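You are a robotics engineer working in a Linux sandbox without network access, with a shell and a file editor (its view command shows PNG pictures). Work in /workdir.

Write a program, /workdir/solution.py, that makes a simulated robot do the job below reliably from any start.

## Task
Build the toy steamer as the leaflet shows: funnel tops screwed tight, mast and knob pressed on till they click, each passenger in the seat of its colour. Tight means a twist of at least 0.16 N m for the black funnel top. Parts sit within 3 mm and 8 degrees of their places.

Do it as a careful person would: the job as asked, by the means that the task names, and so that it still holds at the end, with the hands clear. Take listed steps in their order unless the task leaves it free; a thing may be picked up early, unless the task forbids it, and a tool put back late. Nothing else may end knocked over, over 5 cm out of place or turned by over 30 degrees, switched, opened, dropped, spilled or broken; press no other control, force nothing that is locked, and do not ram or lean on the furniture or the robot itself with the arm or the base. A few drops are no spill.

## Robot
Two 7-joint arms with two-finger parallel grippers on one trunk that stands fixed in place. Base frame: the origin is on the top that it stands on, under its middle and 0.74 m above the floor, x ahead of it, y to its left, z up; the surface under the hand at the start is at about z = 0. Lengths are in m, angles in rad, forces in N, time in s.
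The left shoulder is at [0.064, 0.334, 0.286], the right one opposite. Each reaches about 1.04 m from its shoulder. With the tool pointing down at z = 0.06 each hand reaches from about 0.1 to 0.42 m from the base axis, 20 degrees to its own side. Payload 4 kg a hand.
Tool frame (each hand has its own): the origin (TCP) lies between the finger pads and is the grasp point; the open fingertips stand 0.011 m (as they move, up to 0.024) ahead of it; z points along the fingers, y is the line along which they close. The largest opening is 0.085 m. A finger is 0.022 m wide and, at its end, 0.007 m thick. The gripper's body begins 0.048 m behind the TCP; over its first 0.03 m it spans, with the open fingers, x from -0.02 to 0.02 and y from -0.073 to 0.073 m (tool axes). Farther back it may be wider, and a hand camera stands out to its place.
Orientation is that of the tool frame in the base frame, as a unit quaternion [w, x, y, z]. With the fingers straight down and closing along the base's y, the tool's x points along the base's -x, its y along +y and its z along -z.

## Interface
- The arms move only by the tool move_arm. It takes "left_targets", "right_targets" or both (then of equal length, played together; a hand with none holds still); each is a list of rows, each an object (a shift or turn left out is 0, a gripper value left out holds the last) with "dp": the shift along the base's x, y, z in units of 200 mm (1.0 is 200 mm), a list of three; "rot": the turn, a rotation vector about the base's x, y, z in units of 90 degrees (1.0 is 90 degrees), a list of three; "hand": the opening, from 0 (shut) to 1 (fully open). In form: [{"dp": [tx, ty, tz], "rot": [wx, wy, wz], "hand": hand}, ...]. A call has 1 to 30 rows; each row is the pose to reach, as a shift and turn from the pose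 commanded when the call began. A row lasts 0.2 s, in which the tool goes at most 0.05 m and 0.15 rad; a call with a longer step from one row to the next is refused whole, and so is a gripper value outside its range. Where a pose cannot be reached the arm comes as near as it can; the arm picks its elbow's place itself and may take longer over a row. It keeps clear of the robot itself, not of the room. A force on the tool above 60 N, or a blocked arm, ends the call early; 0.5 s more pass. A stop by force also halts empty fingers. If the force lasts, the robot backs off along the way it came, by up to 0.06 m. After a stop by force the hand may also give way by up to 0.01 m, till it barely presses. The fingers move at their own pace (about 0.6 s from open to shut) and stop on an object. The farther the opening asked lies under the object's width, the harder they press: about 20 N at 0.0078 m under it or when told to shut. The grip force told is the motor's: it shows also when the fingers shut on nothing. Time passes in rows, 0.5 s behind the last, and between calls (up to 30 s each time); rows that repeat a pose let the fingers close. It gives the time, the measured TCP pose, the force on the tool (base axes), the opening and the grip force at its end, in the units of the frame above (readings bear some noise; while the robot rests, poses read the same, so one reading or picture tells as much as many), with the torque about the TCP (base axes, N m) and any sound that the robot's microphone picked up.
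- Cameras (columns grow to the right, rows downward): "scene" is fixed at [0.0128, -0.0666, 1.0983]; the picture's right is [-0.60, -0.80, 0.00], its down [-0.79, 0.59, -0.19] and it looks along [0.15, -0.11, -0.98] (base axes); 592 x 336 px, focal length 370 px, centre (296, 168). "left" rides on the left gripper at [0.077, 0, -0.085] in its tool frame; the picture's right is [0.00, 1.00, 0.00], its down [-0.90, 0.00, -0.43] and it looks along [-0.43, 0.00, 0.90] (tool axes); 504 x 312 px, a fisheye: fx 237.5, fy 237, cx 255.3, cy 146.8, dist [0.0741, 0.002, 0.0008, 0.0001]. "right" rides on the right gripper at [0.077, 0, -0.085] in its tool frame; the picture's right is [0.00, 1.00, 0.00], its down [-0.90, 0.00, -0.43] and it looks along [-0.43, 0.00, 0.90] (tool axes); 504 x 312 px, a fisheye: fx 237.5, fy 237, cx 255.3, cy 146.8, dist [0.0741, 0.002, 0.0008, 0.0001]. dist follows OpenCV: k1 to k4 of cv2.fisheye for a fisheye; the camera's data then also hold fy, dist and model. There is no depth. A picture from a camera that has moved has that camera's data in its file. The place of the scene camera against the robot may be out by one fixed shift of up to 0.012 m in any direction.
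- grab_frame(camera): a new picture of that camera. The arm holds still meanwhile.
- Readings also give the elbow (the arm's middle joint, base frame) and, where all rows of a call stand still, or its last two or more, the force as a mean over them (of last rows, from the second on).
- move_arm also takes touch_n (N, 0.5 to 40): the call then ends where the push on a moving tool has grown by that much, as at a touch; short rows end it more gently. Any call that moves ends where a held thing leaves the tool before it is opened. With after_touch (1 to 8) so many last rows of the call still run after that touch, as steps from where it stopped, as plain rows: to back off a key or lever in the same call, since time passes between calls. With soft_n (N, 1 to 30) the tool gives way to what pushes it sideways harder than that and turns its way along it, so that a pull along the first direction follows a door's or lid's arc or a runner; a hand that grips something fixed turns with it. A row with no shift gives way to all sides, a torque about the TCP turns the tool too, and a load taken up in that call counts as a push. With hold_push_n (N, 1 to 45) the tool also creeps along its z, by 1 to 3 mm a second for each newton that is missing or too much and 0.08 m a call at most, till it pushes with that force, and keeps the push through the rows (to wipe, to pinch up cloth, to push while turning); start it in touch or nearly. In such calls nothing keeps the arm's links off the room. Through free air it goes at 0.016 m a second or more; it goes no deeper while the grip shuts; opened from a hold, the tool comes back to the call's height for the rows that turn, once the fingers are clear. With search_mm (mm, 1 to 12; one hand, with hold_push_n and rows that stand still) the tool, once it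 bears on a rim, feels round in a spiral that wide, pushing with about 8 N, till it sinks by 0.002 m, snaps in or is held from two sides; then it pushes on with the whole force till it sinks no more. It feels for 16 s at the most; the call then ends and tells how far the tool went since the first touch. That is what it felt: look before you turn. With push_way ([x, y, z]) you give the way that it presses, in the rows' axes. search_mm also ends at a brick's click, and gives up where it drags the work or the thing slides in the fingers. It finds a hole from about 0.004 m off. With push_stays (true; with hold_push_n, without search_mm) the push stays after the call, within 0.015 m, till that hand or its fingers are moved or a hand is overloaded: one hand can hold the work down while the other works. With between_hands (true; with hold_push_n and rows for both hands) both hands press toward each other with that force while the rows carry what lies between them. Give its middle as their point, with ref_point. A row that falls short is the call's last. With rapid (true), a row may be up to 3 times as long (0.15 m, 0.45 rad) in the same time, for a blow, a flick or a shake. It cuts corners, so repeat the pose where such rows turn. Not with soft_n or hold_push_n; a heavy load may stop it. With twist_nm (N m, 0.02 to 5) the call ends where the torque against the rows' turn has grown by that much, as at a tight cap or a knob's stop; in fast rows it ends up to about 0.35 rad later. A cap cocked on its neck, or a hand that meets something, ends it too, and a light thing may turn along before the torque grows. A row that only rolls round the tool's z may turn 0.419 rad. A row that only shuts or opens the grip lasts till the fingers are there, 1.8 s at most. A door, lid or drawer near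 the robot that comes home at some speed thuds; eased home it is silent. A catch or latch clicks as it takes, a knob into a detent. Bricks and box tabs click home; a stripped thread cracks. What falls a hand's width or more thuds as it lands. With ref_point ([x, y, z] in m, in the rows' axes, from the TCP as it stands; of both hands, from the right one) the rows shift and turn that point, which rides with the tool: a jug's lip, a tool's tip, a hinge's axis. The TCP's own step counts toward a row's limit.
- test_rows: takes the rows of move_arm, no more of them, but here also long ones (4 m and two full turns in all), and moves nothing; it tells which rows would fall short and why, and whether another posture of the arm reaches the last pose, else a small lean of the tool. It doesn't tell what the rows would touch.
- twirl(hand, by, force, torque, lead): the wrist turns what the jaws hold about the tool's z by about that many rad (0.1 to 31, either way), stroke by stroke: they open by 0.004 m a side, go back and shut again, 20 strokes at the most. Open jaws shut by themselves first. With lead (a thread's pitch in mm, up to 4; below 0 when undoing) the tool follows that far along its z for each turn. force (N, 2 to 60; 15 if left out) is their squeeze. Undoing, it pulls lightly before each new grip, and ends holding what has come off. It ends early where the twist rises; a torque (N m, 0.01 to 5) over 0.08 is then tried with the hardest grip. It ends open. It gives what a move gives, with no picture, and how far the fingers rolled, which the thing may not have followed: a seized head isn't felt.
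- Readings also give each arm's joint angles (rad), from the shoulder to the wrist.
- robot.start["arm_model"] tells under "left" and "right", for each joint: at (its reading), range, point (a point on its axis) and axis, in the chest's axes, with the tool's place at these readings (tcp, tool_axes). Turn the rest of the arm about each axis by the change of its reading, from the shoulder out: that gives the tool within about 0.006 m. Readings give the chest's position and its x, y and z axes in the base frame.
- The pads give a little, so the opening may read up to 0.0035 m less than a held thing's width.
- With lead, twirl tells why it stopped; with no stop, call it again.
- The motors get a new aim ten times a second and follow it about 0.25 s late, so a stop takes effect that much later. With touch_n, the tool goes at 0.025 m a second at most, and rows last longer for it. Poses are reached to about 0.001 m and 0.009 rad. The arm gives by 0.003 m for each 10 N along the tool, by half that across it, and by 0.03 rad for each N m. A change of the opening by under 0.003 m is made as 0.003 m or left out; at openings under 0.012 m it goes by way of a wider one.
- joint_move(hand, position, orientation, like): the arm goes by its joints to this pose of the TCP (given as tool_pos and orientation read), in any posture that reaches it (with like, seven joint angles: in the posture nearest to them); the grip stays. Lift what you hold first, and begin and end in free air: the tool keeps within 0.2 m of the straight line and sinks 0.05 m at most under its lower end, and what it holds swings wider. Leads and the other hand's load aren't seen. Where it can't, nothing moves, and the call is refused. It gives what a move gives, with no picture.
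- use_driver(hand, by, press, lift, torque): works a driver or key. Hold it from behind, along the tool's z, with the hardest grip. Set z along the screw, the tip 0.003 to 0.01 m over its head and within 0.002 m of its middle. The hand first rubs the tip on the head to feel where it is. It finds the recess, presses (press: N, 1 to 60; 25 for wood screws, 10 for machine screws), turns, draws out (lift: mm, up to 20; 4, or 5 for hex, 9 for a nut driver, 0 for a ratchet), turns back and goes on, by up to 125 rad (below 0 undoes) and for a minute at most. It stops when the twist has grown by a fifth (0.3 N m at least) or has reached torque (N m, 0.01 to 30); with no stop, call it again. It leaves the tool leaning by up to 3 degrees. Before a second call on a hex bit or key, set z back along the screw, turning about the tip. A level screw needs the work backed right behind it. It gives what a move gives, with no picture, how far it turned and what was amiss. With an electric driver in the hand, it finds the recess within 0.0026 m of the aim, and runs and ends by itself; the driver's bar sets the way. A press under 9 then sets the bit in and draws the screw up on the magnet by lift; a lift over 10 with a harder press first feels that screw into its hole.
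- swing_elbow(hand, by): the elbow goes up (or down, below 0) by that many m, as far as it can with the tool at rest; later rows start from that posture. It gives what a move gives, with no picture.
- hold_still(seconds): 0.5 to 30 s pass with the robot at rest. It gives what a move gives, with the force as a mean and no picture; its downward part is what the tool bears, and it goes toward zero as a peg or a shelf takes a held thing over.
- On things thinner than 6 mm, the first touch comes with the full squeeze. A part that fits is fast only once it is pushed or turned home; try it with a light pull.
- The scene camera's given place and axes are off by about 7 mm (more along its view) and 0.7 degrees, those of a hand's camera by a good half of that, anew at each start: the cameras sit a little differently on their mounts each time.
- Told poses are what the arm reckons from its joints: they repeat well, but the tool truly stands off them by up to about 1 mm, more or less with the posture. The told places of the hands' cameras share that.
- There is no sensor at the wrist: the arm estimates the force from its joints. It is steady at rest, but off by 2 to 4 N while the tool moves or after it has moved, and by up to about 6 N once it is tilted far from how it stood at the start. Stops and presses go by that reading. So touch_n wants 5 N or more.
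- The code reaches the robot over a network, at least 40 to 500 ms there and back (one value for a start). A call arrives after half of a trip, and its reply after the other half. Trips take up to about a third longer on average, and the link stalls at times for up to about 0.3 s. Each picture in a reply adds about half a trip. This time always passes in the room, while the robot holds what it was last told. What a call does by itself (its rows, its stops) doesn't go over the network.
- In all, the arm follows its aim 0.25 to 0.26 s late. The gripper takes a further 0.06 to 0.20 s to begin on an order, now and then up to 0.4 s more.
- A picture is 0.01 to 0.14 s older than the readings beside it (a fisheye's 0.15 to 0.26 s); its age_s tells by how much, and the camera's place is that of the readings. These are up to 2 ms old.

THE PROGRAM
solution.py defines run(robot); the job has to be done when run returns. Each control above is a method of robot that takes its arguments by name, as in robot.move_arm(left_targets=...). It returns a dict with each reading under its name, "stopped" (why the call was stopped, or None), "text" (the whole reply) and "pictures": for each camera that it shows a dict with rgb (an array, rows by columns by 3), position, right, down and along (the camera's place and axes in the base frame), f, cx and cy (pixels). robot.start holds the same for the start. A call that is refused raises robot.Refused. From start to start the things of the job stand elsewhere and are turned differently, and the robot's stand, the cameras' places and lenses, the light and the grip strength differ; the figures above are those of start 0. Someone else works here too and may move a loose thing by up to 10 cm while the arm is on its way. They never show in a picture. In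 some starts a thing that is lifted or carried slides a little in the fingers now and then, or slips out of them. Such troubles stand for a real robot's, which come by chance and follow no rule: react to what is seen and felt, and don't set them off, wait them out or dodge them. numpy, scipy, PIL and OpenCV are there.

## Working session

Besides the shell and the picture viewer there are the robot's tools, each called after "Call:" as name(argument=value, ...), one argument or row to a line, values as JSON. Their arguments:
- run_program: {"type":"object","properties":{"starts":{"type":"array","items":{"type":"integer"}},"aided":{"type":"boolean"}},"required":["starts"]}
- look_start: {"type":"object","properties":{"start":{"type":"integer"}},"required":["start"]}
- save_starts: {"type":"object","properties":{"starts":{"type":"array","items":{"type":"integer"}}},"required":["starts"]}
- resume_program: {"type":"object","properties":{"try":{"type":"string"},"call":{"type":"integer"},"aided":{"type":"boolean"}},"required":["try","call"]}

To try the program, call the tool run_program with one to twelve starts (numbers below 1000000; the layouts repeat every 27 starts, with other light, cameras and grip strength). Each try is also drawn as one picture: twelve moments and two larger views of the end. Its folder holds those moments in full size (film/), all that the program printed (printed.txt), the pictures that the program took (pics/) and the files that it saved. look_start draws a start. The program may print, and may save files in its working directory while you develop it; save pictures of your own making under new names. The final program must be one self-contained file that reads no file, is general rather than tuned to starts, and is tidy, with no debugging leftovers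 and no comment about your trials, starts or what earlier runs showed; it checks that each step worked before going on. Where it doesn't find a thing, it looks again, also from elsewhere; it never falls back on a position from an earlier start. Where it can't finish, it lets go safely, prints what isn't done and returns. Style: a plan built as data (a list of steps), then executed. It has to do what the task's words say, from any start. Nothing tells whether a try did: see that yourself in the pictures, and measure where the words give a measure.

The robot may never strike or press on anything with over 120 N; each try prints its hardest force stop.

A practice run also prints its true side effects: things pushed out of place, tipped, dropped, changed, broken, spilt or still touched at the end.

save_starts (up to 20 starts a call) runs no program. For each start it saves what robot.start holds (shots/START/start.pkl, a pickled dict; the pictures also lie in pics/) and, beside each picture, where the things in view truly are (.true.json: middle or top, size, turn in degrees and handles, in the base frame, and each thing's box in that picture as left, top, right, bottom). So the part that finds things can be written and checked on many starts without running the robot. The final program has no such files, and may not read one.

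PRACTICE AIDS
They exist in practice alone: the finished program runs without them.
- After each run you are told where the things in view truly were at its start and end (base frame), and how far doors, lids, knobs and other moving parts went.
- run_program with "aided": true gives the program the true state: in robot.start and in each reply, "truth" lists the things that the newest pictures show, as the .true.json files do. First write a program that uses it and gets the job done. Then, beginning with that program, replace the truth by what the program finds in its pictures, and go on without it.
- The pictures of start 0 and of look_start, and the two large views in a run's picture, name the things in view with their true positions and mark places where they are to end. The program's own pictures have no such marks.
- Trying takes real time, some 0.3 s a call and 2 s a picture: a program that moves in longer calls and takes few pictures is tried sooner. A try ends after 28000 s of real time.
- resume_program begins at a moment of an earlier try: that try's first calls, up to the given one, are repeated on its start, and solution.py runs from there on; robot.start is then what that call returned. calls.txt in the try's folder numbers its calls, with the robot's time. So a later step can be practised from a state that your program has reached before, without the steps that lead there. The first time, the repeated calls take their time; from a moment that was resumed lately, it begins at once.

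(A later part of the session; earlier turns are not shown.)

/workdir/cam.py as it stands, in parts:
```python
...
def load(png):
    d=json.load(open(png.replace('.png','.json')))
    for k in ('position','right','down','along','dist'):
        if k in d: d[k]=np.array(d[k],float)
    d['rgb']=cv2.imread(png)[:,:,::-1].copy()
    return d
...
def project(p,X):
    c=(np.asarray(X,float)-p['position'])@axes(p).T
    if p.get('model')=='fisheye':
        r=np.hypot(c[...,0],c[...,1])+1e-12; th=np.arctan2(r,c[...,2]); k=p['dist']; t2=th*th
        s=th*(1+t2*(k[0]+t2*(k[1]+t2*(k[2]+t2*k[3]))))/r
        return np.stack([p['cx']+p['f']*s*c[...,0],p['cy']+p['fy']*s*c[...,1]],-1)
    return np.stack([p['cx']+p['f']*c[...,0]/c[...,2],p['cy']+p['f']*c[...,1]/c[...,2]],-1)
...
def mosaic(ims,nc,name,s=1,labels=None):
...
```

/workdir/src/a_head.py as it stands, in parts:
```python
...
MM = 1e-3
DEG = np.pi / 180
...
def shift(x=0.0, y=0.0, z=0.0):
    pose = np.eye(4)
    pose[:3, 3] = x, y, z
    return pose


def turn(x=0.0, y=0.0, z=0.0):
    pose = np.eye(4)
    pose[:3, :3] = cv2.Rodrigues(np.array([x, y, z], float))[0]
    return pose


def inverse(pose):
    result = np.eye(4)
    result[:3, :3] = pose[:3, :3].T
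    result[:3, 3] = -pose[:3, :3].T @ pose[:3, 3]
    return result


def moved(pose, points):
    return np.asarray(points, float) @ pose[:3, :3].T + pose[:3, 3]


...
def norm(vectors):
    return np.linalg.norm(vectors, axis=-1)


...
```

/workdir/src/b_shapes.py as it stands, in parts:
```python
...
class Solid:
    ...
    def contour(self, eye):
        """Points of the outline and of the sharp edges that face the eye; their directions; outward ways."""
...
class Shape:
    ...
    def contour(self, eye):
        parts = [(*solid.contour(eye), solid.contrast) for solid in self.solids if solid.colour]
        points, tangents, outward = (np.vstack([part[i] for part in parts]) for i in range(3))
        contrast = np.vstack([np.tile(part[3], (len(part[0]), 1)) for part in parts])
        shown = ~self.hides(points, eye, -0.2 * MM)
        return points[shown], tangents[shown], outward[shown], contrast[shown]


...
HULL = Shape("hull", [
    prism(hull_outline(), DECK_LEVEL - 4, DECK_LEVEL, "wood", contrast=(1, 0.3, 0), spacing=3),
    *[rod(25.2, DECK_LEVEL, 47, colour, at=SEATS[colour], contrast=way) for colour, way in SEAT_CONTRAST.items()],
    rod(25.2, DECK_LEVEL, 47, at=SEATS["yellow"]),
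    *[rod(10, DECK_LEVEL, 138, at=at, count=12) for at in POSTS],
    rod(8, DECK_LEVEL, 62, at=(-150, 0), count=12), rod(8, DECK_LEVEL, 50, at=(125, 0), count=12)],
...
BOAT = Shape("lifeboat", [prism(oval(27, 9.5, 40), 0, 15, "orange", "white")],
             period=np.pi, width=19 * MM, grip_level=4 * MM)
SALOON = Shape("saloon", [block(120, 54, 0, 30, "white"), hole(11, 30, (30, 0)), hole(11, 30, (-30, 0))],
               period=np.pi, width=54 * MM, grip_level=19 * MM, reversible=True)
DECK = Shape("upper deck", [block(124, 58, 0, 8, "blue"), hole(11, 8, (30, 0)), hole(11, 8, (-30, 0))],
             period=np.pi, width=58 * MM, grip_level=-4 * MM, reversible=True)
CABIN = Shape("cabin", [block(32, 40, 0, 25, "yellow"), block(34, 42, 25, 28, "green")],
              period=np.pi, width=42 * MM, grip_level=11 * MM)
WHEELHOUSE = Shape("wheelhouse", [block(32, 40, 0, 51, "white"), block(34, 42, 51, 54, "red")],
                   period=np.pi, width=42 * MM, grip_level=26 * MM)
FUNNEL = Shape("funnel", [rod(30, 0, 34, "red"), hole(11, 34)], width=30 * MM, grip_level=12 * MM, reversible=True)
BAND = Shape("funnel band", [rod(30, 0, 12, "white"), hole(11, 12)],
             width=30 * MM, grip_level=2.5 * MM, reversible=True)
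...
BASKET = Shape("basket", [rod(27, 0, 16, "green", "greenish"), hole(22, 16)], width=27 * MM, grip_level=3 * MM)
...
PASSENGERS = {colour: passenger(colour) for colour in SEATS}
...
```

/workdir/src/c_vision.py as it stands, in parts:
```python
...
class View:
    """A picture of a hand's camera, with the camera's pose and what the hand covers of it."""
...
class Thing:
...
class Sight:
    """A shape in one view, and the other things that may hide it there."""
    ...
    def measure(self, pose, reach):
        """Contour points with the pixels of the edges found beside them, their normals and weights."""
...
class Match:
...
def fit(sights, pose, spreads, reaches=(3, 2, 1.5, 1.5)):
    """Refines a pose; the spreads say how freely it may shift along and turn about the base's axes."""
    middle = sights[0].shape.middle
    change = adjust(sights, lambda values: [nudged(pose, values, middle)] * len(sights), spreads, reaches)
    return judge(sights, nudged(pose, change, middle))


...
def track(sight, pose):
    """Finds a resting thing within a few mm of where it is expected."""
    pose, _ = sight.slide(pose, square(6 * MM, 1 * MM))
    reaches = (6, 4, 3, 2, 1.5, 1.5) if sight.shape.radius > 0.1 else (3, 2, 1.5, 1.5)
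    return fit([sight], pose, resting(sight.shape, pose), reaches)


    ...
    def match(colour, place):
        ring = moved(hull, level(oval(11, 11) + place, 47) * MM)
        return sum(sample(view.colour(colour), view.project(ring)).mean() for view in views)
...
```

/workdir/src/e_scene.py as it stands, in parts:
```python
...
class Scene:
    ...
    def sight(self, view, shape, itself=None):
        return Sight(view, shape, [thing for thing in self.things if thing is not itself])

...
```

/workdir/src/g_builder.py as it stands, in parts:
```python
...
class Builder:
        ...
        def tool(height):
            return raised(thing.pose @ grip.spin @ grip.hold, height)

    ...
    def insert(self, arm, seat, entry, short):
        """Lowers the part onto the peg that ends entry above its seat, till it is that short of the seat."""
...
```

```bash
cd /workdir; cat > /tmp/a.py <<'E'
import pickle,numpy as np,sys
np.set_printoptions(precision=1,suppress=True,linewidth=200)
L=pickle.load(open('runs/014_start25/log.pkl','rb'))
for i,(n,a,r) in enumerate(L):
    if n=='grab_frame' and 55<i<230:
        last=L[i-1][2];T={x['name']:x for x in r['truth']};h=T.get('toy steamer hull')
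        held=[x for x in r['truth'] if x['centre'][2]>0.045 and 'hull' not in x['name'] and np.linalg.norm(np.array(x['centre'])-last['left_tool_pos'])<0.05]
        print(i,h and (h['centre'],h['yaw']),[(x['name'][-8:],(np.array(x['centre'])-last['left_tool_pos'])*1000,x['tilt']) for x in held],last['left_grip_width'],last['left_gripper_force'])
E
python /tmp/a.py; python - <<'E'
import cv2,sys;sys.path.insert(0,'/workdir')
from cam import *
ims=[cv2.imread(f'/workdir/runs/014_start25/pics/{i:03d}_left.png')[:,:,::-1] for i in (71,128,132,138,156,181,188,192,219)]
mosaic(ims,3,'/workdir/v/a.png',labels=(71,128,132,138,156,181,188,192,219))
E
```

```text
58 ([0.3, -0.15, 0.069], -90.0) [] 0.0428 0.0
62 ([0.3, -0.15, 0.069], -90.0) [] 0.0428 0.1
71 ([0.3, -0.15, 0.069], -90.0) [('lifeboat', array([  0.1,  -0.1, -20.5]), 0)] 0.0187 23.3
75 ([0.3, -0.15, 0.069], -90.0) [('lifeboat', array([ -0.2,   0. , -20.4]), 0)] 0.0187 23.1
81 ([0.3, -0.15, 0.069], -90.0) [] 0.0272 0.2
87 ([0.3, -0.15, 0.069], -90.0) [] 0.0432 0.1
91 ([0.3, -0.15, 0.069], -90.0) [] 0.0432 0.0
101 ([0.3, -0.15, 0.069], -90.0) [('lifeboat', array([ -0.1,   0.2, -21.2]), 0)] 0.0187 23.8
105 ([0.3, -0.15, 0.069], -90.0) [('lifeboat', array([  0.2,  -0.9, -20.8]), 3)] 0.0187 23.9
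111 ([0.3, -0.15, 0.069], -90.0) [] 0.0272 0.1
117 ([0.3, -0.15, 0.069], -90.0) [] 0.0785 0.0
121 ([0.3, -0.15, 0.069], -90.0) [] 0.0785 0.0
128 ([0.3, -0.15, 0.069], -90.0) [('on block', array([  0.1,  -0.3, -29.1]), 0)] 0.0541 23.7
132 ([0.3, -0.15, 0.069], -90.0) [('on block', array([ -0.2,   0.2, -29.4]), 0)] 0.0541 23.9
138 ([0.3, -0.15, 0.069], -90.0) [] 0.0626 0.1
144 ([0.3, -0.15, 0.069], -90.0) [] 0.0823 0.2
148 ([0.3, -0.15, 0.069], -90.0) [] 0.0823 0.2
156 ([0.3, -0.15, 0.069], -90.0) [('per deck', array([  0.2,   0. , -13.3]), 0)] 0.0581 23.1
160 ([0.3, -0.15, 0.069], -90.0) [('per deck', array([  0.5,   0.4, -13.2]), 0)] 0.0581 23.8
165 ([0.3, -0.15, 0.069], -90.0) [('per deck', array([  0.6,  -0.1, -13.4]), 0)] 0.0581 24.0
171 ([0.3, -0.15, 0.069], -90.0) [] 0.066 0.1
177 ([0.3, -0.15, 0.069], -90.0) [] 0.066 0.0
181 ([0.3, -0.15, 0.069], -90.0) [] 0.066 0.0
188 ([0.3, -0.15, 0.069], -90.0) [('ow cabin', array([ -0.5,   1.1, -19.8]), 0)] 0.0422 23.4
192 ([0.3, -0.15, 0.069], -90.0) [('ow cabin', array([  0. ,   0.9, -19.8]), 0)] 0.0422 24.1
202 ([0.3, -0.15, 0.069], -90.0) [] 0.0666 0.1
206 ([0.3, -0.15, 0.069], -90.0) [] 0.0666 0.0
215 ([0.3, -0.15, 0.069], -90.0) [('ow cabin', array([  0.5,   0.1, -20.1]), 0)] 0.0415 23.9
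219 ([0.3, -0.15, 0.069], -90.0) [('ow cabin', array([  0.3,  -0.4, -19.6]), 0)] 0.0415 23.7
224 ([0.3, -0.151, 0.069], -90.0) [('ow cabin', array([  0.1,  -8.9, -17.1]), 28)] 0.0415 23.3[ WARN:0@0.014] global loadsave.cpp:275 findDecoder imread_('/workdir/runs/014_start25/pics/071_left.png'): can't open/read file: check file path/integrity
Traceback (most recent call last):
  File "<stdin>", line 3, in <module>
TypeError: 'NoneType' object is not subscriptable
```

View /workdir/v/a.png

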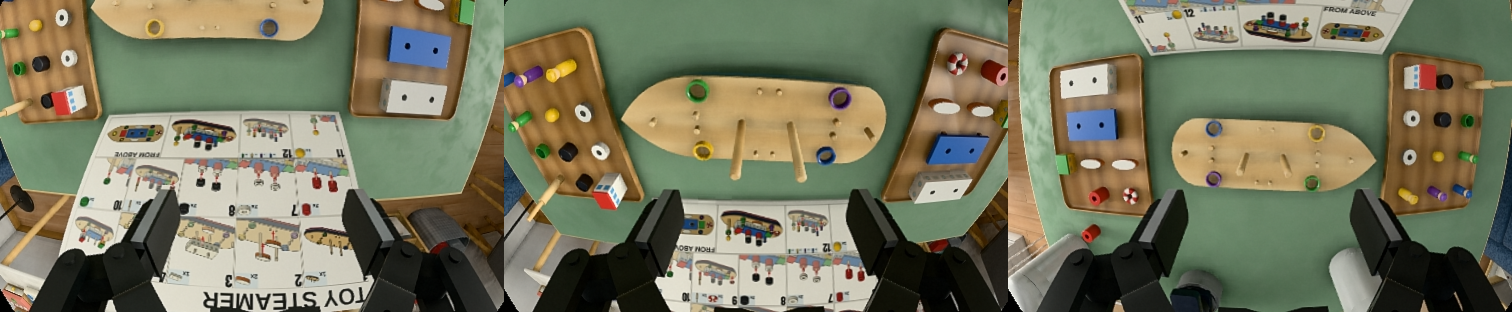

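```bash
cd /workdir; cat > dv3.py <<'E'
import pickle,sys,time,glob,re
import numpy as np
exec(''.join(open(f).read() for f in sorted(glob.glob('/workdir/src/*.py'))))
from cam import mosaic,save
np.set_printoptions(precision=2,suppress=True,linewidth=190)
DBG=[]
def dbg(*a): DBG.append(a)
def ms(m): return f"[{m.shown:.2f} e{m.on_edges:.2f} c{m.in_colour:.2f}]"
class Run:
    def __init__(s,run):
        s.dir=f'/workdir/runs/{run}';s.log=pickle.load(open(s.dir+'/log.pkl','rb'));s.dbg=open(s.dir+'/dbg.txt').read().split('\n')
        fs=sorted(glob.glob(s.dir+'/pics/*.png'),key=lambda f:int(f.split('/')[-1].split('_')[0]));fs=[f for f in fs if not f.split('/')[-1].startswith('000_')]
        s.frames=[i for i,l in enumerate(s.log) if l[0]=='grab_frame'];s.files=dict(zip(s.frames,fs));s.corr={}
        for l in s.dbg:
            m=re.match(r' *\d+ calibrated (\w+) \[(.*?)\] \[(.*?)\]',l)
            if m: s.corr[m[1]]=shift(*np.array(m[2].split(),float)*MM)@turn(*np.array(m[3].split(),float)*MM)
    def rgb(s,i): return cv2.imread(s.files[i])[:,:,::-1].copy()
    def view(s,i,held=None):
        n,a,r=s.log[i];h=a['camera'];p=dict(r['pictures'][h]);p['rgb']=s.rgb(i);last=s.log[i-1][2]
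        v=View(p,last[h+'_grip_width'],s.corr.get(h,np.eye(4)),held);v.side=h;v.truth=r.get('truth');v.rep=last;return v
    def show(s,ids,nc=3,sc=1): mosaic([s.rgb(i) for i in ids],nc,'/workdir/v/a.png',sc,labels=ids)
def overlay(sight,pose,size=None,N=300):
    v=sight.view;P,px,n,c,_=sight.contour(pose)
    allp=v.project(moved(pose,sight.shape.corners));ctr=(allp.min(0)+allp.max(0))/2
    half=(allp.max(0)-allp.min(0)).max()/2+8 if size is None else size/2
    s=N/(2*half);M=np.array([[s,0,N/2-s*ctr[0]],[0,s,N/2-s*ctr[1]]])
    im=cv2.warpAffine(v.rgb,M,(N,N),flags=cv2.INTER_CUBIC).clip(0,255).astype(np.uint8)
    for p in px: cv2.circle(im,tuple(np.round((M@[*p,1])*8).astype(int).tolist()),8,(255,0,255),-1,cv2.LINE_AA,3)
    return im
NAMES={'orange lifeboat':BOAT,'white saloon block':SALOON,'blue upper deck':DECK,'tall wheelhouse':WHEELHOUSE,'low yellow cabin':CABIN,'red funnel':FUNNEL,'white funnel band':BAND,'green lookout basket':BASKET,**{c+' peg passenger':p for c,p in PASSENGERS.items()}}
def held_truth(v):
    for x in v.truth:
        if x['name'] in NAMES and norm(np.array(x['centre'])-v.tool[:3,3])<0.04 and x['tilt']<2:
            sh=NAMES[x['name']];return Thing(sh,shift(*(np.array(x['centre'])-sh.middle))@turn(z=x['yaw']*DEG))
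E
cat > /tmp/a.py <<'E'
exec(open('dv3.py').read())
R=Run('014_start25');ims=[]
m=np.load('cal25b.npy')[:12].reshape(2,6);print(m*1000)
for i in (71,75,128,156,188,192,215,219):
    v=R.view(i);t=held_truth(v);s=Sight(v,t.shape,in_hand=True)
    f=fit([s],t.pose,[5*MM]*3+[0,0,0]);print(i,t.shape.name,(v.tool[:3,3]-v.rep['left_tool_pos'])*1000,(f.thing.pose-t.pose)[:3,3]*1000,ms(f))
    ims.append(overlay(s,t.pose,N=380))
mosaic(ims,4,'v/a.png')
E
python /tmp/a.py
```

```text
[[  2.08   3.35  -0.31   4.01   3.72  -3.81]
 [ -4.49   2.51 -10.39  -2.15   1.24  -1.89]]
71 lifeboat [0.93 0.43 0.65] [ 0.61  0.46 -0.65] [1.00 e0.85 c1.00]
75 lifeboat [0.74 0.33 0.75] [ 0.68  0.34 -0.87] [1.00 e0.87 c1.00]
128 saloon [0.73 0.21 0.6 ] [ 0.47  0.89 -1.23] [1.00 e0.97 c0.88]
156 upper deck [0.81 0.33 0.42] [ 0.37  0.93 -1.24] [1.00 e0.85 c0.94]
188 cabin [0.66 0.09 0.24] [ 0.95  2.49 -3.57] [1.00 e0.89 c0.55]
192 cabin [0.69 0.37 0.56] [ 0.65  1.9  -1.79] [1.00 e0.47 c0.30]
215 cabin [0.93 0.47 0.37] [ 0.21  2.24 -3.32] [1.00 e0.90 c0.79]
219 cabin [1.02 0.17 0.37] [ 0.5   2.4  -3.78] [1.00 e0.74 c0.72]
```

View /workdir/v/a.png

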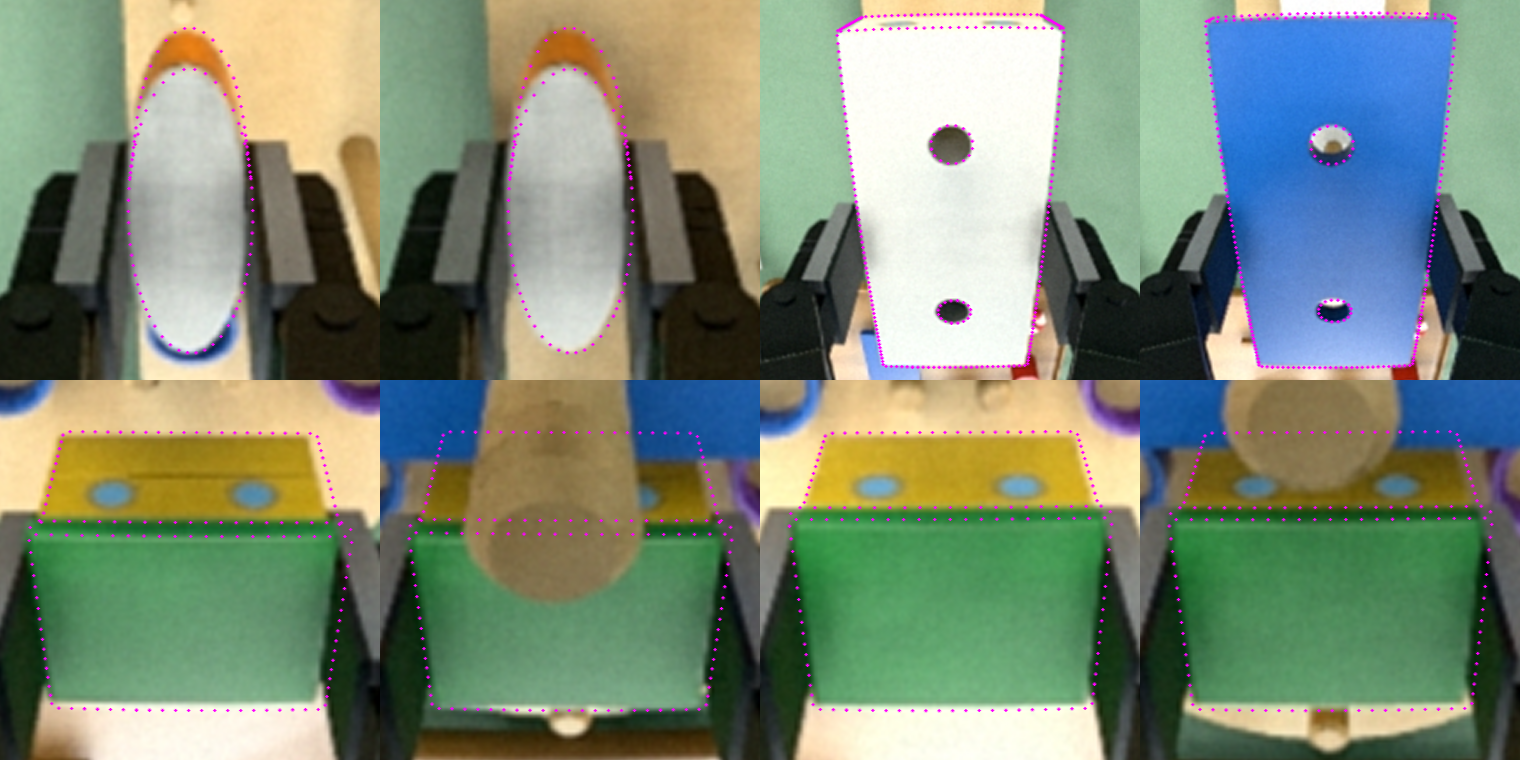

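```bash
cd /workdir; cat > /tmp/a.py <<'E'
exec(open('dv3.py').read())
R=Run('014_start25');ims=[];H=shift(.3005,-.1495)@turn(z=-90.05*DEG)
M=[Thing(BOAT,H@shift(-.018,s*.044,.04)) for s in (1,-1)]
for i in (105,128,132,138):
    v=R.view(i);t=held_truth(v)
    if t and i!=138: v.held=Thing(t.shape,inverse(v.tool)@t.pose)
    s=Sight(v,HULL,M[:1+(i>110)]+([Thing(SALOON,H@shift(-.018,0,.04))] if i>135 else []));m=track(s,H);print(i,(m.thing.pose-H)[:2,3]*1000,ms(m))
    im=cv2.resize(v.rgb,None,fx=2,fy=2,interpolation=cv2.INTER_CUBIC).clip(0,255).astype(np.uint8)
    P,px,n,w=s.measure(H,3);p0=v.project(moved(H,P))
    for a,b,ww in zip(p0,px,w): cv2.line(im,tuple(((a+.25)*2).round().astype(int).tolist()),tuple(((a+4*(b-a)+.25)*2).round().astype(int).tolist()),(255,0,255) if ww>.5 else (0,255,255),1)
    ims.append(im[:, 150:860])
mosaic(ims,2,'v/a.png')
E
python /tmp/a.py
```

```text
105 [0.08 0.79] [0.34 e0.83 c0.75]
128 [-0.13 -1.2 ] [0.22 e0.89 c0.99]
132 [ 0.1  -1.48] [0.22 e0.82 c0.99]
138 [ 0.03 -0.04] [0.55 e0.81 c0.86]
```

View /workdir/v/a.png

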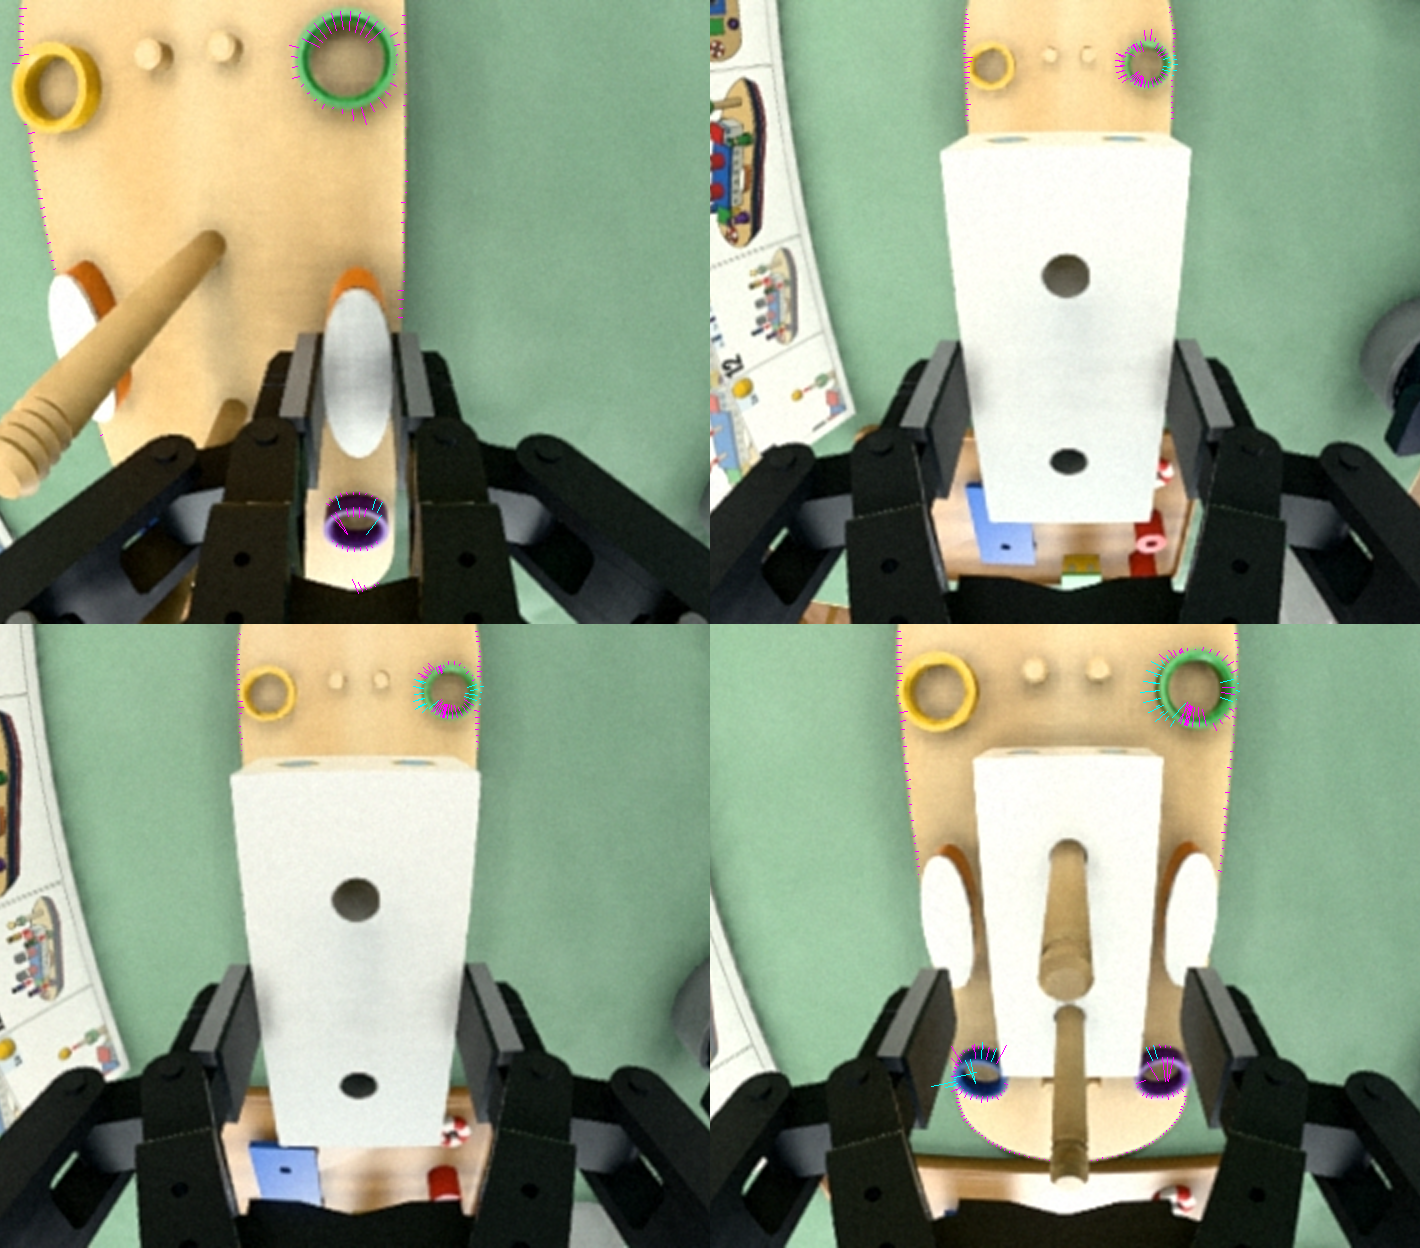

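```bash
cd /workdir && ls && wc -l src/*.py && cat build.sh && cat devtail.py
```

```text
build.sh
cal12.pkl
cal25.npy
cal25b.npy
cam.py
devtail.py
dv.py
dv2.py
dv3.py
ex_common.py
hc.pkl
leaf.py
lib0.py
m1.py
m2.py
m3.py
m4.py
m5.py
m6.py
meas.py
pics
runs
shots
solution.py
src
start0
t1.py
t10.py
t2.py
t3.py
t4.py
t5.py
t6.py
t7.py
t8.py
t9.py
tab.py
tab.txt
v
   75 src/a_head.py
  297 src/b_shapes.py
  414 src/c_vision.py
  170 src/d_arm.py
  170 src/e_scene.py
   68 src/f_grips.py
  341 src/g_builder.py
   63 src/h_plan.py
 1598 total
#!/bin/bash
# build.sh dev|final
cd /workdir
if [ "$1" = final ]; then cat src/*.py | grep -v '#DBG' > solution.py; else cat src/*.py devtail.py > solution.py; fi
python -c "import ast;ast.parse(open('solution.py').read())" && wc -l solution.py


class _Recorder:
    def __init__(self, robot):
        self._robot, self.start, self.Refused = robot, robot.start, robot.Refused
        self.log = [("start", {}, robot.start)]

    def __getattr__(self, name):
        def call(**kwargs):
            try:
                reply = getattr(self._robot, name)(**kwargs)
            except self.Refused as refusal:
                self.log.append((name, kwargs, str(refusal)))
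                dbg("REFUSED", name, str(refusal)[:300])
                raise
            self.log.append((name, kwargs, {**reply, "pictures": {k: {a: b for a, b in p.items() if a != "rgb"}
                                                                  for k, p in reply.get("pictures", {}).items()}}))
            if reply.get("heard") or reply.get("stopped"):
                dbg("  >>", name, reply.get("heard"), str(reply.get("stopped"))[:110])
            return reply
        return call


_LINES = []


def dbg(*items):
    def text(x):
        if isinstance(x, Match):
            return f"[{x.shown:.2f} e{x.on_edges:.2f} c{x.in_colour:.2f}]"
        return f"{x:.2f}" if isinstance(x, (float, np.floating)) else str(x)
    _LINES.append(f"{len(REC.log) - 1:4d} " + " ".join(map(text, items)))


_plain_run = run


def run(robot):
    import pickle, time, traceback
    global REC
    REC = _Recorder(robot)
    np.set_printoptions(precision=2, suppress=True, linewidth=200)
    began = time.time(), time.process_time()
    try:
        _plain_run(REC)
    except Exception:
        traceback.print_exc(limit=-3, file=__import__("sys").stdout)
    finally:
        pickle.dump(REC.log, open("log.pkl", "wb"))
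        open("dbg.txt", "w").write("\n".join(_LINES) + "\n")
        print(f"{len(REC.log)} calls, {time.time() - began[0]:.0f} s, cpu {time.process_time() - began[1]:.0f} s")
```

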